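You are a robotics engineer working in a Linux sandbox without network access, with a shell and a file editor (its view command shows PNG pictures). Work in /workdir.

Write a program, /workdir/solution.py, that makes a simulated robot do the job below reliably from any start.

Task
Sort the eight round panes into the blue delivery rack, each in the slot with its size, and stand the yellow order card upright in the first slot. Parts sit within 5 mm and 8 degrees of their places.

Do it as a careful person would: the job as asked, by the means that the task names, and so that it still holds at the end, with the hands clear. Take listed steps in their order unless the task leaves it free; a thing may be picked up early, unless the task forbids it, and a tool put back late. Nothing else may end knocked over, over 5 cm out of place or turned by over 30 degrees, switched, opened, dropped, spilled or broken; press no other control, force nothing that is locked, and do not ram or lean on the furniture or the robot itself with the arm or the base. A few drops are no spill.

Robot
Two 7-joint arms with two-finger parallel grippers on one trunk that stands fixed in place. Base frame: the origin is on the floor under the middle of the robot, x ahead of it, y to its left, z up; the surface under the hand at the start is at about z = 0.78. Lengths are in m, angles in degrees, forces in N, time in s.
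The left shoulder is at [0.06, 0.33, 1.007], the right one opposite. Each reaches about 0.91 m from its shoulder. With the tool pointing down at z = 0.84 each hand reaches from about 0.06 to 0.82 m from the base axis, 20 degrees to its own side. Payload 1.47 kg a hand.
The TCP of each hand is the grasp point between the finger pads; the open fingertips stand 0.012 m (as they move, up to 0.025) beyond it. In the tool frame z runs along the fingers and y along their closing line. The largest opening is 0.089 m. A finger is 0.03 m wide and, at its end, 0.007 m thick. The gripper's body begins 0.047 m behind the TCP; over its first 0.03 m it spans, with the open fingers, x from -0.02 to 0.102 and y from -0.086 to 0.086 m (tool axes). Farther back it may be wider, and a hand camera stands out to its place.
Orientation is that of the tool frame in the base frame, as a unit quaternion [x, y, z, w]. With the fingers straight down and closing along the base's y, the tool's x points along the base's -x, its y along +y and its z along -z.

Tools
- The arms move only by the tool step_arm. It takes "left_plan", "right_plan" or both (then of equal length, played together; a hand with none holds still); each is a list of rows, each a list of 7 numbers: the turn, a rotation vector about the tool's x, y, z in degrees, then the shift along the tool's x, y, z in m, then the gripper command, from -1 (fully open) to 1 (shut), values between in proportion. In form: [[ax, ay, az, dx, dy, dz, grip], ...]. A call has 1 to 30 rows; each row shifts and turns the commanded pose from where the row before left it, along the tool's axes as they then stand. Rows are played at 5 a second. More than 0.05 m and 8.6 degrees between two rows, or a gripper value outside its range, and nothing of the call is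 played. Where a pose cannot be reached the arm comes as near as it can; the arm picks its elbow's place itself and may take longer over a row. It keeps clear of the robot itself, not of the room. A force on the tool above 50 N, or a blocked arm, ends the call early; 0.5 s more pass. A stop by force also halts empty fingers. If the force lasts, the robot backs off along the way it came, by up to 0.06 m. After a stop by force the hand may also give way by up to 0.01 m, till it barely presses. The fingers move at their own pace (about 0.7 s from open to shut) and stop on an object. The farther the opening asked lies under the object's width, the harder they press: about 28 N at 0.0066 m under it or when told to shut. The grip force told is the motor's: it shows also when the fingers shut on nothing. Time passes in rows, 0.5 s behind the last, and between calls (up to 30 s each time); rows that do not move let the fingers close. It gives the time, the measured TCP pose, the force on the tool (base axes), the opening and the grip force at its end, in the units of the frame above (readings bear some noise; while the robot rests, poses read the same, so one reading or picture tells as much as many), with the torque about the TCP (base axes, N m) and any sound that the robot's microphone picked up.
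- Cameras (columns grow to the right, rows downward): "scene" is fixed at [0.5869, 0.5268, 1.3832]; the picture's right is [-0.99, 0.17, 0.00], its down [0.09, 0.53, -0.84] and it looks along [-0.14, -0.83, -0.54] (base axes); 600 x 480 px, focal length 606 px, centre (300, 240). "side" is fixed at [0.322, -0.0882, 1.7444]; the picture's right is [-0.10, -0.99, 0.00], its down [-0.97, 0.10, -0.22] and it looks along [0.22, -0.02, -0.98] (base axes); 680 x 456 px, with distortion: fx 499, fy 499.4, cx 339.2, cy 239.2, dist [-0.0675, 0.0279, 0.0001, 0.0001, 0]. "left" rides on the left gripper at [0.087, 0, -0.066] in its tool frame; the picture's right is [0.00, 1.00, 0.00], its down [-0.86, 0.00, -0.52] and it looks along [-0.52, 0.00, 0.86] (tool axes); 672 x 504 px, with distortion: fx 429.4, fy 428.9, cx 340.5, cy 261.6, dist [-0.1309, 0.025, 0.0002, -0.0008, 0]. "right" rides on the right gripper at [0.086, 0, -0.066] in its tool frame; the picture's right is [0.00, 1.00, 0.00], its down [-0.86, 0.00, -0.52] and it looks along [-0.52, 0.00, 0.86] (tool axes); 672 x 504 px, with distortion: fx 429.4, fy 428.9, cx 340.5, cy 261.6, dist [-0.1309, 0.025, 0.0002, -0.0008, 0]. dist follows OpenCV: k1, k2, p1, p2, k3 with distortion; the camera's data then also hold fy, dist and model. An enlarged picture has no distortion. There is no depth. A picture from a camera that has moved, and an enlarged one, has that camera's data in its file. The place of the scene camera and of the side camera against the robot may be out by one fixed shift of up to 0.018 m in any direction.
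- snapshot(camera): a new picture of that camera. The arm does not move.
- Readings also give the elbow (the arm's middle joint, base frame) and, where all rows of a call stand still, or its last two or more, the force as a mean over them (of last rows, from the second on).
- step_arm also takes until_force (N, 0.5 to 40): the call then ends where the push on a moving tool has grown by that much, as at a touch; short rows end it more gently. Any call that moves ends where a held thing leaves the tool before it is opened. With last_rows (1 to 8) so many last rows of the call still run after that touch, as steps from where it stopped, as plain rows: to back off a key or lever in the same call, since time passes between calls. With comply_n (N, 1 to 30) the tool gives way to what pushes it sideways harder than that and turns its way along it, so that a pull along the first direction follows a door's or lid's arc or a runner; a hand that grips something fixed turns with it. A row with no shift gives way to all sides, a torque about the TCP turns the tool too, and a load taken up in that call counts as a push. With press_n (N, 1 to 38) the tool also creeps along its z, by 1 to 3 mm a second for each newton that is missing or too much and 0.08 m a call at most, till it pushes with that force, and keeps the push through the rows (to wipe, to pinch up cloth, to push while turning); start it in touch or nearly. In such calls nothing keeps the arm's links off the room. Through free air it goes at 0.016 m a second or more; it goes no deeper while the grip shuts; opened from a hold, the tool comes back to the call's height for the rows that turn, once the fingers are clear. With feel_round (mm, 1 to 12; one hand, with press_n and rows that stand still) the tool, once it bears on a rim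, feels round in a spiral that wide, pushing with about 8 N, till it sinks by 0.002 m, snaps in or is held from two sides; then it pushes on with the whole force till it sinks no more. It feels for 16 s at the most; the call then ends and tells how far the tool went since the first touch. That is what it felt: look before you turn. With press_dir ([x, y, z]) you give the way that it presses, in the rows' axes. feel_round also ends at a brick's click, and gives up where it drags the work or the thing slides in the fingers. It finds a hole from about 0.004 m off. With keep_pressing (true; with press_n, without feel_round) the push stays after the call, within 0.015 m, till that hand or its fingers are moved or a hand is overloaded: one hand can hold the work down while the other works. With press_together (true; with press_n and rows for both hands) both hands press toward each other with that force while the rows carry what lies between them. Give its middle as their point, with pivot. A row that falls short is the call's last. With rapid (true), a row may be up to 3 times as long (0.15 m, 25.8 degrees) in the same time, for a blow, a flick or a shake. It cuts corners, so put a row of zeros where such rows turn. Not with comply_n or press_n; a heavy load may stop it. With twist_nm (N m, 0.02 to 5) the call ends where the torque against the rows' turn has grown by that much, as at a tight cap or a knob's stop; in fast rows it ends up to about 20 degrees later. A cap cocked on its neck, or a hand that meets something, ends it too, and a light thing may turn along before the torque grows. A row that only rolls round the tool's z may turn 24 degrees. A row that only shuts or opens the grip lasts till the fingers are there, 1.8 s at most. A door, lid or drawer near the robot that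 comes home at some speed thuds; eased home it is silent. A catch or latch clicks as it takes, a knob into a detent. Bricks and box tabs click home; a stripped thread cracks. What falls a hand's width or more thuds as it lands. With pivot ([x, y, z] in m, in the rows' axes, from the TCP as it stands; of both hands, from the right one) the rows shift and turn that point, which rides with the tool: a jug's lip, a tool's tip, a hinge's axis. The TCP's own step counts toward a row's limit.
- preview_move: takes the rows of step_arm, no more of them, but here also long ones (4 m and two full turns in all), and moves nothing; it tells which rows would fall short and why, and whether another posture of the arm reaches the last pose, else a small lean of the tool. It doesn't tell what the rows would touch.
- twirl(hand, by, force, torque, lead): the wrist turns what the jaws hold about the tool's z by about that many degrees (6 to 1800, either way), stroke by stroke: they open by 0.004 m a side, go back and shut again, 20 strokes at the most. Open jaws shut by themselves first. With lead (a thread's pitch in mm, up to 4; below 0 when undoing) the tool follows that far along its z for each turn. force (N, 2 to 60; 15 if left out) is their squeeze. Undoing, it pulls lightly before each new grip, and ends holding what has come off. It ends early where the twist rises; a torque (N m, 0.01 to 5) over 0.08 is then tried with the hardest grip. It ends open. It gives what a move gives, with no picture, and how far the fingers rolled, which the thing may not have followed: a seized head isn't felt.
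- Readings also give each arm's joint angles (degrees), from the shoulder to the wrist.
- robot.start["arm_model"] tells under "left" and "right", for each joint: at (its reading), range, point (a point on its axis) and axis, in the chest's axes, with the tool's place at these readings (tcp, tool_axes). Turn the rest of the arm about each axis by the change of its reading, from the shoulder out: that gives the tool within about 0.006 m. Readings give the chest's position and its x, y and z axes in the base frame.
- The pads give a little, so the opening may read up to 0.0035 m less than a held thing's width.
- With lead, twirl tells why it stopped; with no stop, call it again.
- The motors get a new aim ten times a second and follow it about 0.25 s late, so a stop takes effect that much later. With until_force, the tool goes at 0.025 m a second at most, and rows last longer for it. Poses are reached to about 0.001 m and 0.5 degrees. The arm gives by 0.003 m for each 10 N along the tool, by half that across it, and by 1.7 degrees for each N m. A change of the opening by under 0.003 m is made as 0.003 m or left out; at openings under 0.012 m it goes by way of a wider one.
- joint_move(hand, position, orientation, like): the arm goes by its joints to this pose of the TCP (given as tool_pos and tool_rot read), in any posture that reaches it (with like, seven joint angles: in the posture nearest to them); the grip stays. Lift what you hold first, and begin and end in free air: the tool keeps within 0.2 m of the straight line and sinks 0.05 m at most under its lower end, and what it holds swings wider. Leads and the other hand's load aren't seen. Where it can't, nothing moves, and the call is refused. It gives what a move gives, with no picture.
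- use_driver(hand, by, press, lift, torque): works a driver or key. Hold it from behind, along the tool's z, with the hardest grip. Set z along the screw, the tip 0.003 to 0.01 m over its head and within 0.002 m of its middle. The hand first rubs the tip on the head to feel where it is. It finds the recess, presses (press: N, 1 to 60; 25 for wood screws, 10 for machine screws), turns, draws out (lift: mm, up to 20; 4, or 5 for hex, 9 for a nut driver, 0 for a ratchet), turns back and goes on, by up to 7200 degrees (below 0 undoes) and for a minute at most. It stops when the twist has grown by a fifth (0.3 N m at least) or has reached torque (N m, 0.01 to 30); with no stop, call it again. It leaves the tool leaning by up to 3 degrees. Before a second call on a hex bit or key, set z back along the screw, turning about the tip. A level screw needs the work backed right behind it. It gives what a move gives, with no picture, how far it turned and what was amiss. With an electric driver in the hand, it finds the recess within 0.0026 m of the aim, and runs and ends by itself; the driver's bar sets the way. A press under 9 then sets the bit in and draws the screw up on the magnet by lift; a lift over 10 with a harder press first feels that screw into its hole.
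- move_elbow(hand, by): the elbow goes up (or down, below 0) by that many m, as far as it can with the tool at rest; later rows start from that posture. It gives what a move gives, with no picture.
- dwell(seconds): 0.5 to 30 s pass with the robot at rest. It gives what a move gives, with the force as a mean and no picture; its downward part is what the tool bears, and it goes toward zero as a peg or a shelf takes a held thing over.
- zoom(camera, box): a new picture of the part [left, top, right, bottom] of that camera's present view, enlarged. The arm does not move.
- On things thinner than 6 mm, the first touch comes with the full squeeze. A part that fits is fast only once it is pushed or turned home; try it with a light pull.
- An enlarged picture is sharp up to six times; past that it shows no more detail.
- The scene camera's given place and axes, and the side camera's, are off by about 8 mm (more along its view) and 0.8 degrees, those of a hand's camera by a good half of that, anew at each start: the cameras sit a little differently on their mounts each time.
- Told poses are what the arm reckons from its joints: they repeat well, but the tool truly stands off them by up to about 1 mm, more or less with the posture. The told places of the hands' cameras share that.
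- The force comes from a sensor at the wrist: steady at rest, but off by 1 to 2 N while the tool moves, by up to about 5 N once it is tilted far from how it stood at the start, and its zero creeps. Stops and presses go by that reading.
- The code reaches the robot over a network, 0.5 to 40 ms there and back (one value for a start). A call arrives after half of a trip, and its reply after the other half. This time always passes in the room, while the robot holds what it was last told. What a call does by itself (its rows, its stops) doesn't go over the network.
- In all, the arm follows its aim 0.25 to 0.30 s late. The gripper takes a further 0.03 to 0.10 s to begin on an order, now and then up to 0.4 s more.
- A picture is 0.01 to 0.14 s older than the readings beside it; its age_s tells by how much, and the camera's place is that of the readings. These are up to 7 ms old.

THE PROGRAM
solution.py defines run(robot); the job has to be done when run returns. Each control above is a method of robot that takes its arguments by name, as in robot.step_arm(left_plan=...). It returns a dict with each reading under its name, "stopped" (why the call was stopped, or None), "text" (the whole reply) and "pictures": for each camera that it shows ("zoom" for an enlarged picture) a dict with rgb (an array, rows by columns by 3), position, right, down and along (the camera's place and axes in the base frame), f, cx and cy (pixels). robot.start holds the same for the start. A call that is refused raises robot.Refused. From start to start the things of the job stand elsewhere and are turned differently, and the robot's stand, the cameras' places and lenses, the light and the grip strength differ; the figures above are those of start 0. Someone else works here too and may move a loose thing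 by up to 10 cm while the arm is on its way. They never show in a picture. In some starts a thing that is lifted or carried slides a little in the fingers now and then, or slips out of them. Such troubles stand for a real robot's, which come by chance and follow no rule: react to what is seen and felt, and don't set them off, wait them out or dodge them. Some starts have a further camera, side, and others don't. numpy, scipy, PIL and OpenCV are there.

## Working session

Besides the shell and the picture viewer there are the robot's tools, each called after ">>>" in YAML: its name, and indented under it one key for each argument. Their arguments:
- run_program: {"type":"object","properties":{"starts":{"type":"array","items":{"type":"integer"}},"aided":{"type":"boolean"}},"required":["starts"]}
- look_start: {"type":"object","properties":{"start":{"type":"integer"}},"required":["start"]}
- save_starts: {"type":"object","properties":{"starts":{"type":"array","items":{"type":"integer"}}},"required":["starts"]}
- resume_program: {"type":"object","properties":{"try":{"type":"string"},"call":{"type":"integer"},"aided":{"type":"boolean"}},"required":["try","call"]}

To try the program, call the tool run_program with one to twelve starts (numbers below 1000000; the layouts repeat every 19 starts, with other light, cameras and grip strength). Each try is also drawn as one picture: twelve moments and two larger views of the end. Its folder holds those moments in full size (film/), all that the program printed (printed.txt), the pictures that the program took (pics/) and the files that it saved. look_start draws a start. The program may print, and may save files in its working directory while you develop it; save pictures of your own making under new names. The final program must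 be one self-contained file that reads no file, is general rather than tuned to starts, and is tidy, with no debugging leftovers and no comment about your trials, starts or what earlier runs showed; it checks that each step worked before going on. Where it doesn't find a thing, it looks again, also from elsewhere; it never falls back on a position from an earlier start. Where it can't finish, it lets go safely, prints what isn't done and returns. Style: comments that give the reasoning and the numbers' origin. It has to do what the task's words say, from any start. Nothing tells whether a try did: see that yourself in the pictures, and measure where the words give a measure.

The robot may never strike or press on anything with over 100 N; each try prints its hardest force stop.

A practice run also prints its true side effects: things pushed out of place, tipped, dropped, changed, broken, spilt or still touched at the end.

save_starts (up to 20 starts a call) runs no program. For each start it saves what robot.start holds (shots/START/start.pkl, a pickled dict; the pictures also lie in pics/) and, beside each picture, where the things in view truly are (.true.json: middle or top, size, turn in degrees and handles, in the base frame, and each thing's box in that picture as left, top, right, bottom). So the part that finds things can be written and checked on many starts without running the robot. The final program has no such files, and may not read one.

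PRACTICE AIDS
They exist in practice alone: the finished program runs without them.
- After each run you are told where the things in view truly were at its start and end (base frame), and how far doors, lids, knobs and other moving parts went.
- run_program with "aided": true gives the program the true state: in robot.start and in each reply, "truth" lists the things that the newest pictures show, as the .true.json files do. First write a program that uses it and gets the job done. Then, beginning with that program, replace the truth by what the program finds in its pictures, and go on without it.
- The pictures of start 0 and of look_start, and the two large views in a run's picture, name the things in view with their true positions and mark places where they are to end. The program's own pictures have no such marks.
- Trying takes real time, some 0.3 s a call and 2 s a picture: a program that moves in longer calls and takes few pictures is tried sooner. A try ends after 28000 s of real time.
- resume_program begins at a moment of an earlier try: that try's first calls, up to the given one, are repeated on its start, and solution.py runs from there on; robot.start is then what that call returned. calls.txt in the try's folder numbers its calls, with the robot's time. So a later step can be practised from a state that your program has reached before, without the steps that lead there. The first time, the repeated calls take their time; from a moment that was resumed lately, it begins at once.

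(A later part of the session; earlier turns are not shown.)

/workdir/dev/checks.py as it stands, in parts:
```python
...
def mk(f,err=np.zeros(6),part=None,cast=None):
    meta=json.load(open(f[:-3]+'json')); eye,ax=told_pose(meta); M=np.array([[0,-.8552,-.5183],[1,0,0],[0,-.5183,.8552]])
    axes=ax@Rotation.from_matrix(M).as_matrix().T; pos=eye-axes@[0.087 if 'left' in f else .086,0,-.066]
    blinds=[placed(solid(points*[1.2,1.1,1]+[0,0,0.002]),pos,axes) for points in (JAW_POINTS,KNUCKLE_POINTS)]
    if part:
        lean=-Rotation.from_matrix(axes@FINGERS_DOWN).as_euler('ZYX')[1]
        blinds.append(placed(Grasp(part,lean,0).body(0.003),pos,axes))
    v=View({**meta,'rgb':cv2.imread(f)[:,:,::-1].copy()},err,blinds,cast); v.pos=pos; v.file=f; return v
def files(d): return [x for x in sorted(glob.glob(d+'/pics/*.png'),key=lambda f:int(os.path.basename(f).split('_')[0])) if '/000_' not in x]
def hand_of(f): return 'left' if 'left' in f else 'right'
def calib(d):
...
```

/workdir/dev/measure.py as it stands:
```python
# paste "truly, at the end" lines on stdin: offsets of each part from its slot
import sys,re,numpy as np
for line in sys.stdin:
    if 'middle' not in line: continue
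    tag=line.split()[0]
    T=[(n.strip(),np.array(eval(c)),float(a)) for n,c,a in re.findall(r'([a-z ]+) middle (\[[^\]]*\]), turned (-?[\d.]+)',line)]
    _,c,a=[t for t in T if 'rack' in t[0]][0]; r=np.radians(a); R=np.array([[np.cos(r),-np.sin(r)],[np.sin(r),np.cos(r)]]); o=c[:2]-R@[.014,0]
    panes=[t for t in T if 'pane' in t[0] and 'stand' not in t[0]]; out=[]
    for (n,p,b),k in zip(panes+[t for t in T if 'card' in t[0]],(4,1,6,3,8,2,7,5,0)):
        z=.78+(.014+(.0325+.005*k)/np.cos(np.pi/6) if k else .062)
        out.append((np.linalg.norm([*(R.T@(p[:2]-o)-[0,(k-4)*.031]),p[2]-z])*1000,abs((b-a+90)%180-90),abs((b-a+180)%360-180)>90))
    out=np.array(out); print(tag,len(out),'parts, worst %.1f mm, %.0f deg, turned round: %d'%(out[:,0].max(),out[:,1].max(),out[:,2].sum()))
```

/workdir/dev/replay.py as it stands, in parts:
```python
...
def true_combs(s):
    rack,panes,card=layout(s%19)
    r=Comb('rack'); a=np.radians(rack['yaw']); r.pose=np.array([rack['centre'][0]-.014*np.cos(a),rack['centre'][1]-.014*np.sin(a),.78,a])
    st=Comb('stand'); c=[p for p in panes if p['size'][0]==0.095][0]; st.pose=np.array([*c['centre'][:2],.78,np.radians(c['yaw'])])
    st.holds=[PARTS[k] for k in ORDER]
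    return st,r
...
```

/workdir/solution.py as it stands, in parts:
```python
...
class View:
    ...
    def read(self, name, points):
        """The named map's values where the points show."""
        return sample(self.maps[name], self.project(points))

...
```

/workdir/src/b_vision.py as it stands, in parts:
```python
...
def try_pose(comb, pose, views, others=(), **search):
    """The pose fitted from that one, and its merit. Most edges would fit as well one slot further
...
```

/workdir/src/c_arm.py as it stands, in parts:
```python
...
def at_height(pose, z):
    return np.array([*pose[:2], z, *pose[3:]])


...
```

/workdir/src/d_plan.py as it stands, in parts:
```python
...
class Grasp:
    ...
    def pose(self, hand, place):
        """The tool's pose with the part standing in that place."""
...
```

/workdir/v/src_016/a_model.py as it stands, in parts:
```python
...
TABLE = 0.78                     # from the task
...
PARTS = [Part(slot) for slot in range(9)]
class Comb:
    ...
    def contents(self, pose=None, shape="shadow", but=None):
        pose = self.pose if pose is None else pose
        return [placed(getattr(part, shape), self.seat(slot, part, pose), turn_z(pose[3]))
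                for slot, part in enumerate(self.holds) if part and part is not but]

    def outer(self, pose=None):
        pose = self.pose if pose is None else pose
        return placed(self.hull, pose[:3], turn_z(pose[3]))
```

```bash
cd /workdir; python dev/measure.py <<'E'
71 delivery rack middle [0.63, -0.055, 0.809], turned 39.0 degrees; round pane middle [0.619, -0.064, 0.855], turned 39.0 degrees; round pane middle [0.677, -0.136, 0.837], turned 39.0 degrees; round pane middle [0.58, -0.016, 0.866], turned 39.0 degrees; round pane middle [0.639, -0.089, 0.849], turned 39.0 degrees; round pane middle [0.541, 0.032, 0.878], turned 39.0 degrees; round pane middle [0.658, -0.112, 0.843], turned 39.0 degrees; round pane middle [0.561, 0.009, 0.872], turned 39.0 degrees; round pane middle [0.6, -0.04, 0.86], turned 39.0 degrees; order card middle [0.697, -0.161, 0.842], turned 39.0 degrees
72 delivery rack middle [0.432, -0.177, 0.809], turned 33.0 degrees; round pane middle [0.421, -0.184, 0.854], turned 33.0 degrees; round pane middle [0.471, -0.263, 0.837], turned 33.0 degrees; round pane middle [0.387, -0.133, 0.866], turned 33.0 degrees; round pane middle [0.438, -0.211, 0.849], turned 33.0 degrees; round pane middle [0.353, -0.08, 0.878], turned 33.0 degrees; round pane middle [0.454, -0.237, 0.843], turned 33.0 degrees; round pane middle [0.37, -0.107, 0.872], turned 33.0 degrees; round pane middle [0.404, -0.159, 0.86], turned 33.0 degrees; order card middle [0.488, -0.288, 0.842], turned 33.0 degrees
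73 delivery rack middle [0.548, -0.237, 0.809], turned -76.0 degrees; round pane middle [0.544, -0.223, 0.854], turned -76.0 degrees; round pane middle [0.454, -0.246, 0.837], turned -75.0 degrees; round pane middle [0.604, -0.208, 0.866], turned -76.0 degrees; round pane middle [0.514, -0.231, 0.849], turned -75.0 degrees; round pane middle [0.664, -0.192, 0.878], turned -75.0 degrees; round pane middle [0.485, -0.238, 0.843], turned -75.0 degrees; round pane middle [0.634, -0.2, 0.872], turned -76.0 degrees; round pane middle [0.574, -0.215, 0.86], turned -76.0 degrees; order card middle [0.423, -0.255, 0.842], turned -76.0 degrees
74 delivery rack middle [0.514, -0.193, 0.809], turned -78.0 degrees; round pane middle [0.512, -0.18, 0.854], turned -78.0 degrees; round pane middle [0.421, -0.199, 0.837], turned -78.0 degrees; round pane middle [0.572, -0.167, 0.866], turned -78.0 degrees; round pane middle [0.482, -0.186, 0.849], turned -78.0 degrees; round pane middle [0.633, -0.154, 0.878], turned -78.0 degrees; round pane middle [0.451, -0.193, 0.843], turned -78.0 degrees; round pane middle [0.603, -0.16, 0.872], turned -78.0 degrees; round pane middle [0.541, -0.173, 0.86], turned -78.0 degrees; order card middle [0.39, -0.206, 0.842], turned -78.0 degrees
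75 delivery rack middle [0.513, -0.245, 0.809], turned 134.0 degrees; round pane middle [0.523, -0.255, 0.854], turned 134.0 degrees; round pane middle [0.589, -0.191, 0.837], turned 134.0 degrees; round pane middle [0.478, -0.298, 0.866], turned 134.0 degrees; round pane middle [0.545, -0.233, 0.849], turned 134.0 degrees; round pane middle [0.433, -0.341, 0.878], turned 134.0 degrees; round pane middle [0.567, -0.212, 0.843], turned 134.0 degrees; round pane middle [0.455, -0.32, 0.872], turned 134.0 degrees; round pane middle [0.5, -0.277, 0.86], turned 134.0 degrees; order card middle [0.613, -0.169, 0.842], turned 134.0 degrees
76 delivery rack middle [0.576, -0.243, 0.809], turned 150.0 degrees; round pane middle [0.589, -0.25, 0.854], turned 150.0 degrees; round pane middle [0.635, -0.17, 0.837], turned 151.0 degrees; round pane middle [0.558, -0.304, 0.866], turned 150.0 degrees; round pane middle [0.604, -0.224, 0.849], turned 151.0 degrees; round pane middle [0.527, -0.358, 0.878], turned 150.0 degrees; round pane middle [0.619, -0.196, 0.843], turned 150.0 degrees; round pane middle [0.542, -0.331, 0.872], turned 150.0 degrees; round pane middle [0.573, -0.277, 0.86], turned 150.0 degrees; order card middle [0.65, -0.143, 0.842], turned 150.0 degrees
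77 delivery rack middle [0.519, -0.102, 0.809], turned 110.0 degrees; round pane middle [0.523, -0.116, 0.855], turned 110.0 degrees; round pane middle [0.61, -0.084, 0.837], turned 110.0 degrees; round pane middle [0.465, -0.137, 0.866], turned 110.0 degrees; round pane middle [0.552, -0.105, 0.849], turned 110.0 degrees; round pane middle [0.407, -0.158, 0.878], turned 110.0 degrees; round pane middle [0.582, -0.094, 0.843], turned 110.0 degrees; round pane middle [0.436, -0.147, 0.872], turned 110.0 degrees; round pane middle [0.495, -0.126, 0.86], turned 110.0 degrees; order card middle [0.64, -0.074, 0.842], turned 110.0 degrees
78 delivery rack middle [0.526, -0.091, 0.809], turned 83.0 degrees; round pane middle [0.524, -0.104, 0.854], turned 83.0 degrees; round pane middle [0.616, -0.115, 0.837], turned 83.0 degrees; round pane middle [0.462, -0.097, 0.866], turned 83.0 degrees; round pane middle [0.554, -0.108, 0.849], turned 83.0 degrees; round pane middle [0.4, -0.09, 0.878], turned 83.0 degrees; round pane middle [0.585, -0.112, 0.843], turned 83.0 degrees; round pane middle [0.432, -0.093, 0.872], turned 83.0 degrees; round pane middle [0.493, -0.101, 0.86], turned 83.0 degrees; order card middle [0.647, -0.118, 0.842], turned 83.0 degrees
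79 delivery rack middle [0.574, -0.169, 0.809], turned -10.0 degrees; round pane middle [0.56, -0.166, 0.854], turned -10.0 degrees; round pane middle [0.543, -0.258, 0.837], turned -10.0 degrees; round pane middle [0.571, -0.106, 0.866], turned -10.0 degrees; round pane middle [0.554, -0.197, 0.849], turned -10.0 degrees; round pane middle [0.582, -0.044, 0.878], turned -10.0 degrees; round pane middle [0.549, -0.227, 0.843], turned -10.0 degrees; round pane middle [0.577, -0.075, 0.872], turned -10.0 degrees; round pane middle [0.566, -0.137, 0.86], turned -10.0 degrees; order card middle [0.538, -0.288, 0.842], turned -10.0 degrees
80 delivery rack middle [0.474, -0.219, 0.809], turned 82.0 degrees; round pane middle [0.472, -0.233, 0.854], turned 81.0 degrees; round pane middle [0.564, -0.246, 0.837], turned 81.0 degrees; round pane middle [0.41, -0.223, 0.866], turned 82.0 degrees; round pane middle [0.503, -0.237, 0.849], turned 82.0 degrees; round pane middle [0.35, -0.214, 0.878], turned 82.0 degrees; round pane middle [0.534, -0.242, 0.843], turned 81.0 degrees; round pane middle [0.381, -0.219, 0.872], turned 82.0 degrees; round pane middle [0.441, -0.228, 0.86], turned 81.0 degrees; order card middle [0.595, -0.251, 0.842], turned 82.0 degrees
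E
cd dev; cat > t69.py <<'E'
from checks import *
ims=[]
for s in (76,79):
    d=f'/workdir/runs/029_start{s}'; F=files(d); C=calib(d); st,rk=true_combs(s); t=st.pose.copy(); st.pose,rk.pose=C['poses']; print(s,len(F),(st.pose-t)[:2]*1000)
    for i,part in enumerate(PARTS[::-1]):
        G=F[12+6*i:18+6*i]; e,cast=C[hand_of(G[0])]; bad=None; o=[]
        for k in (0,1):
            v=mk(G[k],e,None,cast)
            q,m=max((try_pose(st,st.pose+[0,0,z,0],[v],[rk.outer(),*rk.contents()],shift=sh,free_height=True) for z in (0,-.003,.003) for sh in ((.002,) if k else (.004,.007))),key=lambda f:f[1]); o.append(round(float(m),2))
            if m<(.38,.266)[k]+.01: bad=G[k]; print((q-t)[:3]*1000); break
            st.pose=at_height(q,TABLE)
        print(part.slot,o,end=' ')
        if bad: ims.append(cv2.imread(bad)); print(bad); break
        st.holds[st.holds.index(part)]=None; rk.holds[part.slot]=part
cv2.imwrite('/workdir/v/bad.png',np.hstack(ims))
E
python t69.py
```

```text
71 9 parts, worst 1.2 mm, 0 deg, turned round: 0
72 9 parts, worst 1.2 mm, 0 deg, turned round: 0
73 9 parts, worst 2.0 mm, 1 deg, turned round: 0
74 9 parts, worst 1.3 mm, 0 deg, turned round: 0
75 9 parts, worst 1.1 mm, 0 deg, turned round: 0
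76 9 parts, worst 1.1 mm, 1 deg, turned round: 0
77 9 parts, worst 1.4 mm, 0 deg, turned round: 0
78 9 parts, worst 2.0 mm, 0 deg, turned round: 0
79 9 parts, worst 1.1 mm, 0 deg, turned round: 0
80 9 parts, worst 1.8 mm, 1 deg, turned round: 0
76 91 [ 0.02 -0.37]
8 [0.68, 0.6] 7 [0.57, 0.67] 6 [0.64, 0.68] 5 [0.46, 0.5] 4 [0.64, 0.58] 3 [0.54, 0.6] [0.05 0.5  0.66]
2 [0.32] /workdir/runs/029_start76/pics/183_right.png
79 91 [0.29 0.74]
8 [0.61, 0.65] 7 [0.6, 0.71] 6 [0.58, 0.51] 5 [0.64, 0.68] 4 [0.71, 0.6] [1.17 1.43 1.09]
3 [0.36] /workdir/runs/029_start79/pics/162_right.png
```

View /workdir/v/bad.png

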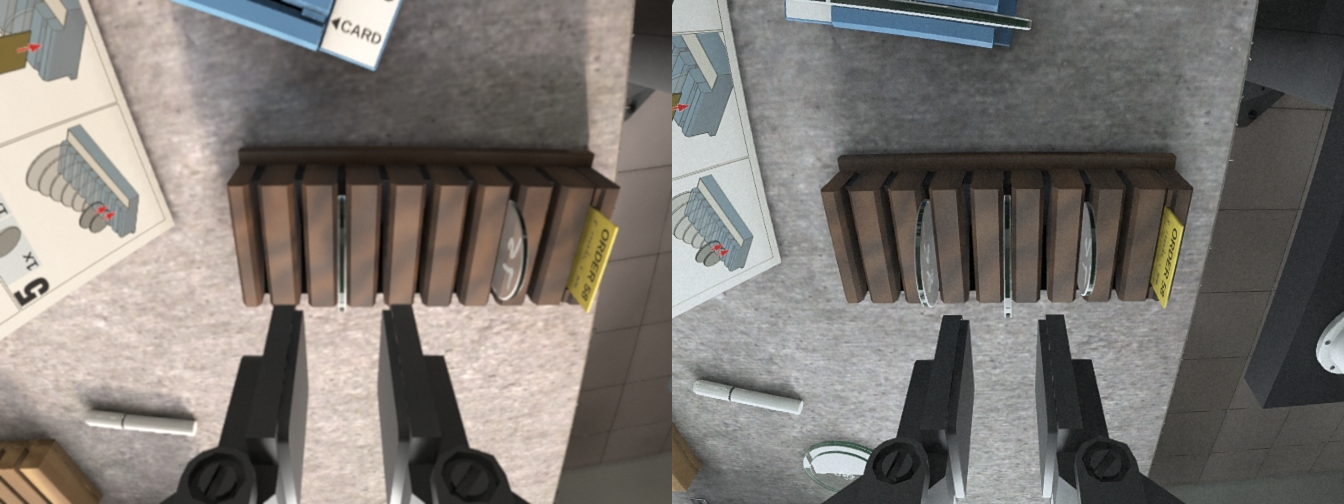

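View /workdir/runs/029_start78/film.png

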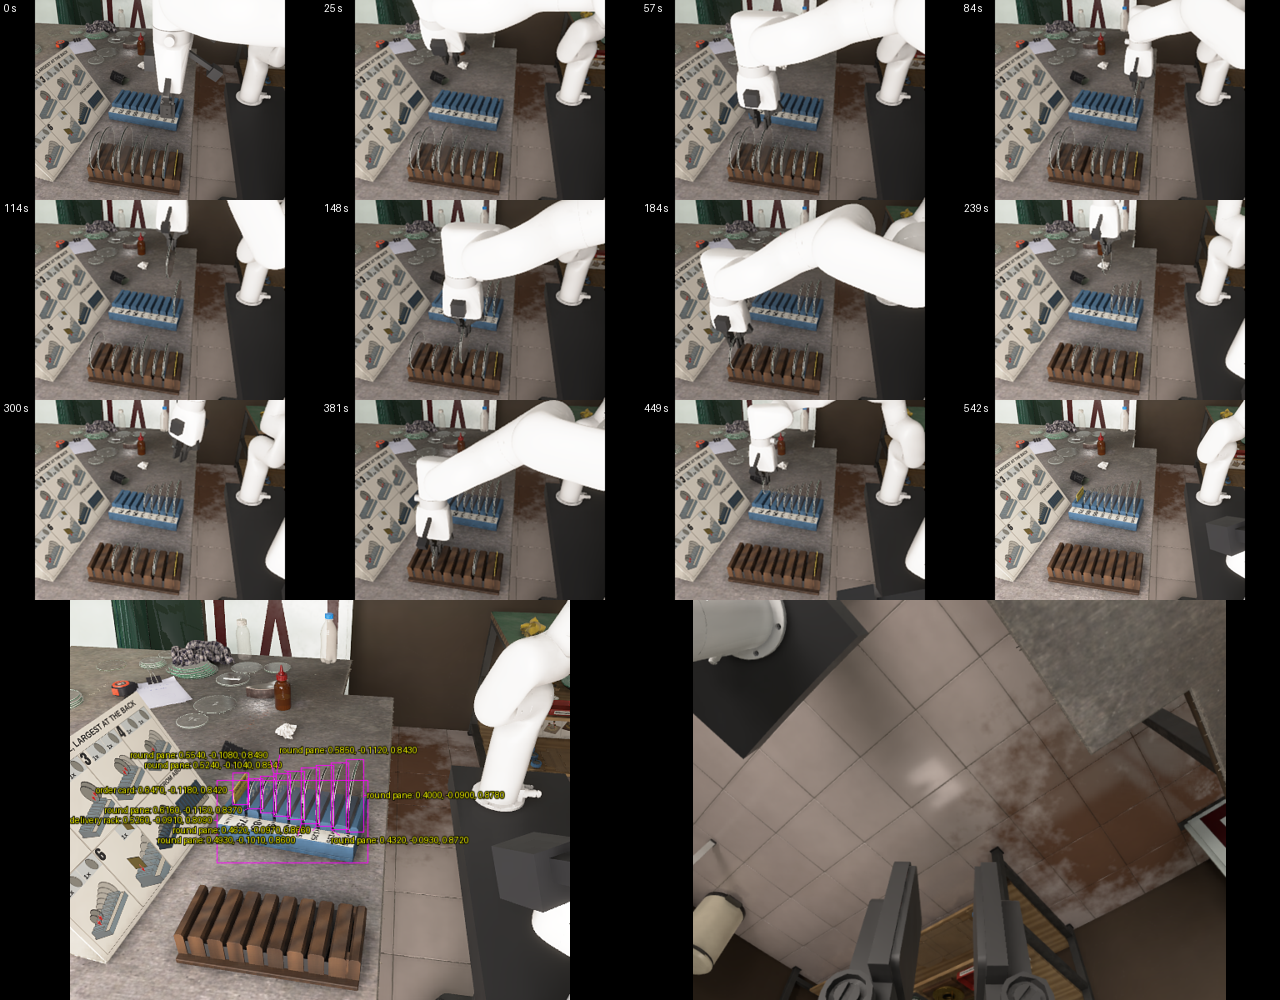

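>>> run_program:
  starts: [81,82,83,84,85,86,87,88,89,90]

```text
start 81: the program ran to its end; ended at 426 s after 235 calls; force stops 0; side effects: none; picture: runs/030_start81/film.png
truly, at the start (base frame, m): delivery rack middle [0.467, -0.241, 0.809], turned -7.0 degrees; round pane middle [0.373, 0.077, 0.854], turned -104.0 degrees; round pane middle [0.403, 0.07, 0.837], turned -104.0 degrees; round pane middle [0.433, 0.062, 0.866], turned -104.0 degrees; round pane middle [0.463, 0.055, 0.849], turned -104.0 degrees; round pane middle [0.493, 0.048, 0.878], turned -104.0 degrees; round pane middle [0.523, 0.041, 0.843], turned -104.0 degrees; round pane middle [0.553, 0.033, 0.872], turned -104.0 degrees; round pane middle [0.584, 0.026, 0.86], turned -104.0 degrees; order card middle [0.342, 0.084, 0.842], turned -104.0 degrees; pane stand middle [0.463, 0.055, 0.809], turned -104.0 degrees
truly, at the end (base frame, m): delivery rack middle [0.467, -0.241, 0.809], turned -7.0 degrees; round pane middle [0.453, -0.239, 0.854], turned -6.0 degrees; round pane middle [0.442, -0.332, 0.837], turned -7.0 degrees; round pane middle [0.46, -0.178, 0.866], turned -7.0 degrees; round pane middle [0.449, -0.27, 0.849], turned -7.0 degrees; round pane middle [0.468, -0.117, 0.878], turned -7.0 degrees; round pane middle [0.446, -0.301, 0.843], turned -7.0 degrees; round pane middle [0.464, -0.146, 0.872], turned -7.0 degrees; round pane middle [0.457, -0.209, 0.86], turned -7.0 degrees; order card middle [0.439, -0.362, 0.842], turned -7.0 degrees
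The eight panes and the order card stand in their slots.

start 82: the program ran to its end; ended at 429 s after 243 calls; force stops 0; side effects: none; picture: runs/030_start82/film.png
truly, at the start (base frame, m): delivery rack middle [0.492, -0.182, 0.809], turned -126.0 degrees; round pane middle [0.444, 0.085, 0.854], turned -76.0 degrees; round pane middle [0.474, 0.092, 0.837], turned -76.0 degrees; round pane middle [0.504, 0.1, 0.866], turned -76.0 degrees; round pane middle [0.534, 0.107, 0.849], turned -76.0 degrees; round pane middle [0.564, 0.114, 0.878], turned -76.0 degrees; round pane middle [0.594, 0.122, 0.843], turned -76.0 degrees; round pane middle [0.625, 0.129, 0.872], turned -76.0 degrees; round pane middle [0.655, 0.136, 0.86], turned -76.0 degrees; order card middle [0.414, 0.078, 0.842], turned -76.0 degrees; pane stand middle [0.534, 0.107, 0.809], turned -76.0 degrees
truly, at the end (base frame, m): delivery rack middle [0.492, -0.182, 0.809], turned -126.0 degrees; round pane middle [0.5, -0.171, 0.854], turned -127.0 degrees; round pane middle [0.425, -0.116, 0.837], turned -126.0 degrees; round pane middle [0.55, -0.208, 0.866], turned -126.0 degrees; round pane middle [0.476, -0.153, 0.849], turned -126.0 degrees; round pane middle [0.601, -0.245, 0.878], turned -126.0 degrees; round pane middle [0.451, -0.134, 0.843], turned -127.0 degrees; round pane middle [0.575, -0.226, 0.872], turned -126.0 degrees; round pane middle [0.526, -0.19, 0.86], turned -126.0 degrees; order card middle [0.4, -0.097, 0.842], turned -127.0 degrees
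The eight panes and the order card stand in their slots.

start 83: the program ran to its end; ended at 507 s after 268 calls; force stops 0; side effects: none; picture: runs/030_start83/film.png
truly, at the start (base frame, m): delivery rack middle [0.565, -0.275, 0.809], turned 96.0 degrees; round pane middle [0.488, -0.083, 0.854], turned -68.0 degrees; round pane middle [0.517, -0.071, 0.837], turned -68.0 degrees; round pane middle [0.546, -0.06, 0.866], turned -68.0 degrees; round pane middle [0.574, -0.048, 0.849], turned -68.0 degrees; round pane middle [0.603, -0.036, 0.878], turned -68.0 degrees; round pane middle [0.632, -0.024, 0.843], turned -68.0 degrees; round pane middle [0.66, -0.013, 0.872], turned -68.0 degrees; round pane middle [0.689, -0.001, 0.86], turned -68.0 degrees; order card middle [0.46, -0.095, 0.842], turned -68.0 degrees; pane stand middle [0.574, -0.048, 0.809], turned -68.0 degrees
truly, at the end (base frame, m): delivery rack middle [0.565, -0.275, 0.809], turned 96.0 degrees; round pane middle [0.567, -0.289, 0.854], turned 96.0 degrees; round pane middle [0.659, -0.279, 0.837], turned 96.0 degrees; round pane middle [0.505, -0.295, 0.866], turned 96.0 degrees; round pane middle [0.597, -0.286, 0.849], turned 96.0 degrees; round pane middle [0.443, -0.302, 0.878], turned 96.0 degrees; round pane middle [0.629, -0.282, 0.843], turned 96.0 degrees; round pane middle [0.474, -0.299, 0.872], turned 96.0 degrees; round pane middle [0.536, -0.292, 0.86], turned 96.0 degrees; order card middle [0.691, -0.276, 0.842], turned 96.0 degrees
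The 105 mm pane slid 24 mm in the fingers: taking a new grip.
The eight panes and the order card stand in their slots.

start 84: the program ran to its end; ended at 463 s after 251 calls; force stops 0; side effects: none; picture: runs/030_start84/film.png
truly, at the start (base frame, m): delivery rack middle [0.555, -0.191, 0.809], turned 156.0 degrees; round pane middle [0.502, 0.099, 0.854], turned -99.0 degrees; round pane middle [0.532, 0.094, 0.837], turned -99.0 degrees; round pane middle [0.563, 0.089, 0.866], turned -99.0 degrees; round pane middle [0.594, 0.084, 0.849], turned -99.0 degrees; round pane middle [0.624, 0.079, 0.878], turned -99.0 degrees; round pane middle [0.655, 0.074, 0.843], turned -99.0 degrees; round pane middle [0.685, 0.069, 0.872], turned -99.0 degrees; round pane middle [0.716, 0.064, 0.86], turned -99.0 degrees; order card middle [0.471, 0.104, 0.842], turned -99.0 degrees; pane stand middle [0.594, 0.084, 0.809], turned -99.0 degrees
truly, at the end (base frame, m): delivery rack middle [0.555, -0.191, 0.809], turned 156.0 degrees; round pane middle [0.568, -0.196, 0.854], turned 156.0 degrees; round pane middle [0.607, -0.112, 0.837], turned 156.0 degrees; round pane middle [0.543, -0.253, 0.866], turned 156.0 degrees; round pane middle [0.581, -0.168, 0.849], turned 156.0 degrees; round pane middle [0.517, -0.31, 0.878], turned 156.0 degrees; round pane middle [0.594, -0.14, 0.843], turned 156.0 degrees; round pane middle [0.529, -0.281, 0.872], turned 156.0 degrees; round pane middle [0.555, -0.224, 0.86], turned 156.0 degrees; order card middle [0.62, -0.083, 0.842], turned 156.0 degrees
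The 95 mm pane slid 26 mm in the fingers: taking a new grip.
The eight panes and the order card stand in their slots.

start 85: the program ran to its end; ended at 439 s after 245 calls; force stops 0; side effects: none; picture: runs/030_start85/film.png
truly, at the start (base frame, m): delivery rack middle [0.547, -0.123, 0.809], turned -97.0 degrees; round pane middle [0.496, 0.119, 0.854], turned -73.0 degrees; round pane middle [0.526, 0.128, 0.837], turned -73.0 degrees; round pane middle [0.556, 0.137, 0.866], turned -73.0 degrees; round pane middle [0.585, 0.146, 0.849], turned -73.0 degrees; round pane middle [0.615, 0.155, 0.878], turned -73.0 degrees; round pane middle [0.644, 0.165, 0.843], turned -73.0 degrees; round pane middle [0.674, 0.174, 0.872], turned -73.0 degrees; round pane middle [0.704, 0.183, 0.86], turned -73.0 degrees; order card middle [0.467, 0.109, 0.842], turned -73.0 degrees; pane stand middle [0.585, 0.146, 0.809], turned -73.0 degrees
truly, at the end (base frame, m): delivery rack middle [0.547, -0.123, 0.809], turned -97.0 degrees; round pane middle [0.549, -0.109, 0.854], turned -97.0 degrees; round pane middle [0.457, -0.098, 0.837], turned -97.0 degrees; round pane middle [0.611, -0.117, 0.866], turned -97.0 degrees; round pane middle [0.518, -0.105, 0.849], turned -97.0 degrees; round pane middle [0.672, -0.124, 0.878], turned -97.0 degrees; round pane middle [0.487, -0.101, 0.843], turned -97.0 degrees; round pane middle [0.641, -0.12, 0.872], turned -97.0 degrees; round pane middle [0.58, -0.113, 0.86], turned -97.0 degrees; order card middle [0.426, -0.095, 0.842], turned -97.0 degrees
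The eight panes and the order card stand in their slots.

start 86: the program ran to its end; ended at 468 s after 242 calls; force stops 0; side effects: none; picture: runs/030_start86/film.png
truly, at the start (base frame, m): delivery rack middle [0.527, -0.181, 0.809], turned 74.0 degrees; round pane middle [0.442, 0.131, 0.854], turned -83.0 degrees; round pane middle [0.473, 0.135, 0.837], turned -83.0 degrees; round pane middle [0.503, 0.139, 0.866], turned -83.0 degrees; round pane middle [0.534, 0.142, 0.849], turned -83.0 degrees; round pane middle [0.565, 0.146, 0.878], turned -83.0 degrees; round pane middle [0.596, 0.149, 0.843], turned -83.0 degrees; round pane middle [0.627, 0.153, 0.872], turned -83.0 degrees; round pane middle [0.657, 0.157, 0.86], turned -83.0 degrees; order card middle [0.411, 0.128, 0.842], turned -83.0 degrees; pane stand middle [0.534, 0.142, 0.809], turned -83.0 degrees; leaflet middle [0.818, -0.068, 0.913], turned -91.0 degrees; curled sandpaper middle [0.721, -0.382, 0.801], its own corners [[0.758, -0.407, 0.83], [0.683, -0.36, 0.83], [0.692, -0.344, 0.81], [0.767, -0.39, 0.809]], 36% lying open
truly, at the end (base frame, m): delivery rack middle [0.527, -0.181, 0.809], turned 74.0 degrees; round pane middle [0.523, -0.195, 0.854], turned 74.0 degrees; round pane middle [0.613, -0.22, 0.837], turned 74.0 degrees; round pane middle [0.464, -0.177, 0.866], turned 74.0 degrees; round pane middle [0.553, -0.203, 0.849], turned 74.0 degrees; round pane middle [0.404, -0.16, 0.878], turned 74.0 degrees; round pane middle [0.583, -0.212, 0.843], turned 74.0 degrees; round pane middle [0.433, -0.169, 0.872], turned 75.0 degrees; round pane middle [0.493, -0.186, 0.86], turned 74.0 degrees; order card middle [0.643, -0.229, 0.842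], turned 74.0 degrees
The eight panes and the order card stand in their slots.

start 87: the program ran to its end; ended at 415 s after 237 calls; force stops 0; side effects: none; picture: runs/030_start87/film.png
truly, at the start (base frame, m): delivery rack middle [0.489, -0.059, 0.809], turned -84.0 degrees; round pane middle [0.365, 0.179, 0.854], turned -100.0 degrees; round pane middle [0.396, 0.174, 0.837], turned -100.0 degrees; round pane middle [0.426, 0.169, 0.866], turned -100.0 degrees; round pane middle [0.457, 0.164, 0.849], turned -100.0 degrees; round pane middle [0.487, 0.158, 0.878], turned -100.0 degrees; round pane middle [0.518, 0.153, 0.843], turned -100.0 degrees; round pane middle [0.549, 0.148, 0.872], turned -100.0 degrees; round pane middle [0.579, 0.143, 0.86], turned -100.0 degrees; order card middle [0.335, 0.184, 0.842], turned -100.0 degrees; pane stand middle [0.457, 0.164, 0.809], turned -100.0 degrees; curled sandpaper middle [0.671, -0.282, 0.801], its own corners [[0.708, -0.307, 0.83], [0.633, -0.26, 0.83], [0.642, -0.244, 0.81], [0.717, -0.29, 0.809]], 36% lying open; crumpled tissue middle [0.584, -0.45, 0.796], its own corners [[0.555, -0.425, 0.78], [0.561, -0.479, 0.792], [0.606, -0.47, 0.78], [0.61, -0.44, 0.79]], 26% lying open; leaflet middle [0.768, 0.12, 0.913], turned -91.0 degrees
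truly, at the end (base frame, m): delivery rack middle [0.489, -0.059, 0.809], turned -84.0 degrees; round pane middle [0.487, -0.045, 0.854], turned -84.0 degrees; round pane middle [0.395, -0.055, 0.837], turned -84.0 degrees; round pane middle [0.55, -0.038, 0.866], turned -84.0 degrees; round pane middle [0.457, -0.048, 0.849], turned -84.0 degrees; round pane middle [0.611, -0.031, 0.878], turned -84.0 degrees; round pane middle [0.426, -0.052, 0.843], turned -83.0 degrees; round pane middle [0.58, -0.035, 0.872], turned -84.0 degrees; round pane middle [0.519, -0.041, 0.86], turned -84.0 degrees; order card middle [0.364, -0.058, 0.842], turned -84.0 degrees
The eight panes and the order card stand in their slots.

start 88: the program ran to its end; ended at 456 s after 264 calls; force stops 0; side effects: none; picture: runs/030_start88/film.png
truly, at the start (base frame, m): delivery rack middle [0.571, -0.055, 0.809], turned -160.0 degrees; round pane middle [0.425, 0.234, 0.854], turned -90.0 degrees; round pane middle [0.456, 0.234, 0.837], turned -90.0 degrees; round pane middle [0.487, 0.234, 0.866], turned -90.0 degrees; round pane middle [0.518, 0.234, 0.849], turned -90.0 degrees; round pane middle [0.549, 0.233, 0.878], turned -90.0 degrees; round pane middle [0.58, 0.233, 0.843], turned -90.0 degrees; round pane middle [0.611, 0.233, 0.872], turned -90.0 degrees; round pane middle [0.642, 0.233, 0.86], turned -90.0 degrees; order card middle [0.394, 0.234, 0.842], turned -90.0 degrees; pane stand middle [0.518, 0.234, 0.809], turned -90.0 degrees; leaflet middle [0.809, 0.096, 0.913], turned -89.0 degrees; curled sandpaper middle [0.721, -0.282, 0.801], its own corners [[0.758, -0.307, 0.83], [0.683, -0.26, 0.83], [0.692, -0.244, 0.81], [0.768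, -0.29, 0.809]], 36% lying open
truly, at the end (base frame, m): delivery rack middle [0.571, -0.055, 0.809], turned -160.0 degrees; round pane middle [0.584, -0.051, 0.854], turned -160.0 degrees; round pane middle [0.552, 0.037, 0.837], turned -160.0 degrees; round pane middle [0.606, -0.109, 0.866], turned -160.0 degrees; round pane middle [0.573, -0.021, 0.849], turned -160.0 degrees; round pane middle [0.627, -0.167, 0.878], turned -160.0 degrees; round pane middle [0.563, 0.008, 0.843], turned -160.0 degrees; round pane middle [0.616, -0.137, 0.872], turned -160.0 degrees; round pane middle [0.595, -0.079, 0.86], turned -160.0 degrees; order card middle [0.541, 0.065, 0.842], turned -160.0 degrees
The 105 mm pane slid 20 mm in the fingers: taking a new grip.
The 85 mm pane slid 15 mm in the fingers: taking a new grip.
The 75 mm pane slid 22 mm in the fingers: taking a new grip.
The eight panes and the order card stand in their slots.

start 89: the program ran to its end; ended at 438 s after 238 calls; force stops 0; side effects: none; picture: runs/030_start89/film.png
truly, at the start (base frame, m): delivery rack middle [0.571, -0.038, 0.809], turned -2.0 degrees; round pane middle [0.516, 0.256, 0.854], turned -102.0 degrees; round pane middle [0.546, 0.25, 0.837], turned -102.0 degrees; round pane middle [0.577, 0.244, 0.866], turned -102.0 degrees; round pane middle [0.607, 0.237, 0.849], turned -102.0 degrees; round pane middle [0.637, 0.231, 0.878], turned -102.0 degrees; round pane middle [0.668, 0.225, 0.843], turned -102.0 degrees; round pane middle [0.698, 0.219, 0.872], turned -102.0 degrees; round pane middle [0.728, 0.213, 0.86], turned -102.0 degrees; order card middle [0.485, 0.262, 0.842], turned -102.0 degrees; pane stand middle [0.607,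 0.237, 0.809], turned -102.0 degrees
truly, at the end (base frame, m): delivery rack middle [0.571, -0.038, 0.809], turned -2.0 degrees; round pane middle [0.558, -0.038, 0.854], turned -2.0 degrees; round pane middle [0.554, -0.131, 0.837], turned -2.0 degrees; round pane middle [0.56, 0.024, 0.866], turned -2.0 degrees; round pane middle [0.556, -0.069, 0.849], turned -2.0 degrees; round pane middle [0.563, 0.086, 0.878], turned -2.0 degrees; round pane middle [0.555, -0.1, 0.843], turned -2.0 degrees; round pane middle [0.561, 0.055, 0.872], turned -2.0 degrees; round pane middle [0.559, -0.007, 0.86], turned -2.0 degrees; order card middle [0.551, -0.162, 0.842], turned -2.0 degrees
The eight panes and the order card stand in their slots.

start 90: the program ran to its end; ended at 556 s after 288 calls; force stops 0; side effects: none; picture: runs/030_start90/film.png
truly, at the start (base frame, m): delivery rack middle [0.63, -0.055, 0.809], turned 39.0 degrees; round pane middle [0.527, 0.201, 0.854], turned -81.0 degrees; round pane middle [0.557, 0.206, 0.837], turned -81.0 degrees; round pane middle [0.588, 0.211, 0.866], turned -81.0 degrees; round pane middle [0.619, 0.216, 0.849], turned -81.0 degrees; round pane middle [0.649, 0.221, 0.878], turned -81.0 degrees; round pane middle [0.68, 0.225, 0.843], turned -81.0 degrees; round pane middle [0.71, 0.23, 0.872], turned -81.0 degrees; round pane middle [0.741, 0.235, 0.86], turned -81.0 degrees; order card middle [0.496, 0.196, 0.842], turned -81.0 degrees; pane stand middle [0.619, 0.216, 0.809], turned -81.0 degrees
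truly, at the end (base frame, m): delivery rack middle [0.63, -0.055, 0.809], turned 39.0 degrees; round pane middle [0.619, -0.064, 0.854], turned 39.0 degrees; round pane middle [0.678, -0.137, 0.837], turned 39.0 degrees; round pane middle [0.581, -0.016, 0.866], turned 39.0 degrees; round pane middle [0.639, -0.089, 0.849], turned 39.0 degrees; round pane middle [0.542, 0.032, 0.878], turned 39.0 degrees; round pane middle [0.658, -0.113, 0.843], turned 39.0 degrees; round pane middle [0.56, 0.009, 0.872], turned 39.0 degrees; round pane middle [0.599, -0.04, 0.86], turned 39.0 degrees; order card middle [0.696, -0.161, 0.842], turned 39.0 degrees
The eight panes and the order card stand in their slots.
```

```bash
cd /workdir && cmp solution.py v/solution_029.py && echo identical && wc -l solution.py && python3 -c "import ast;ast.parse(open('solution.py').read());print('parses')" && grep -nE "open\(|pickle|truth|np\.load|imread|imwrite|\.save\(" solution.py; ls
```

```text
identical
1181 solution.py
parses
__pycache__
dev
mk.sh
pics
runs
shots
solution.py
src
start0
summ.py
v
```

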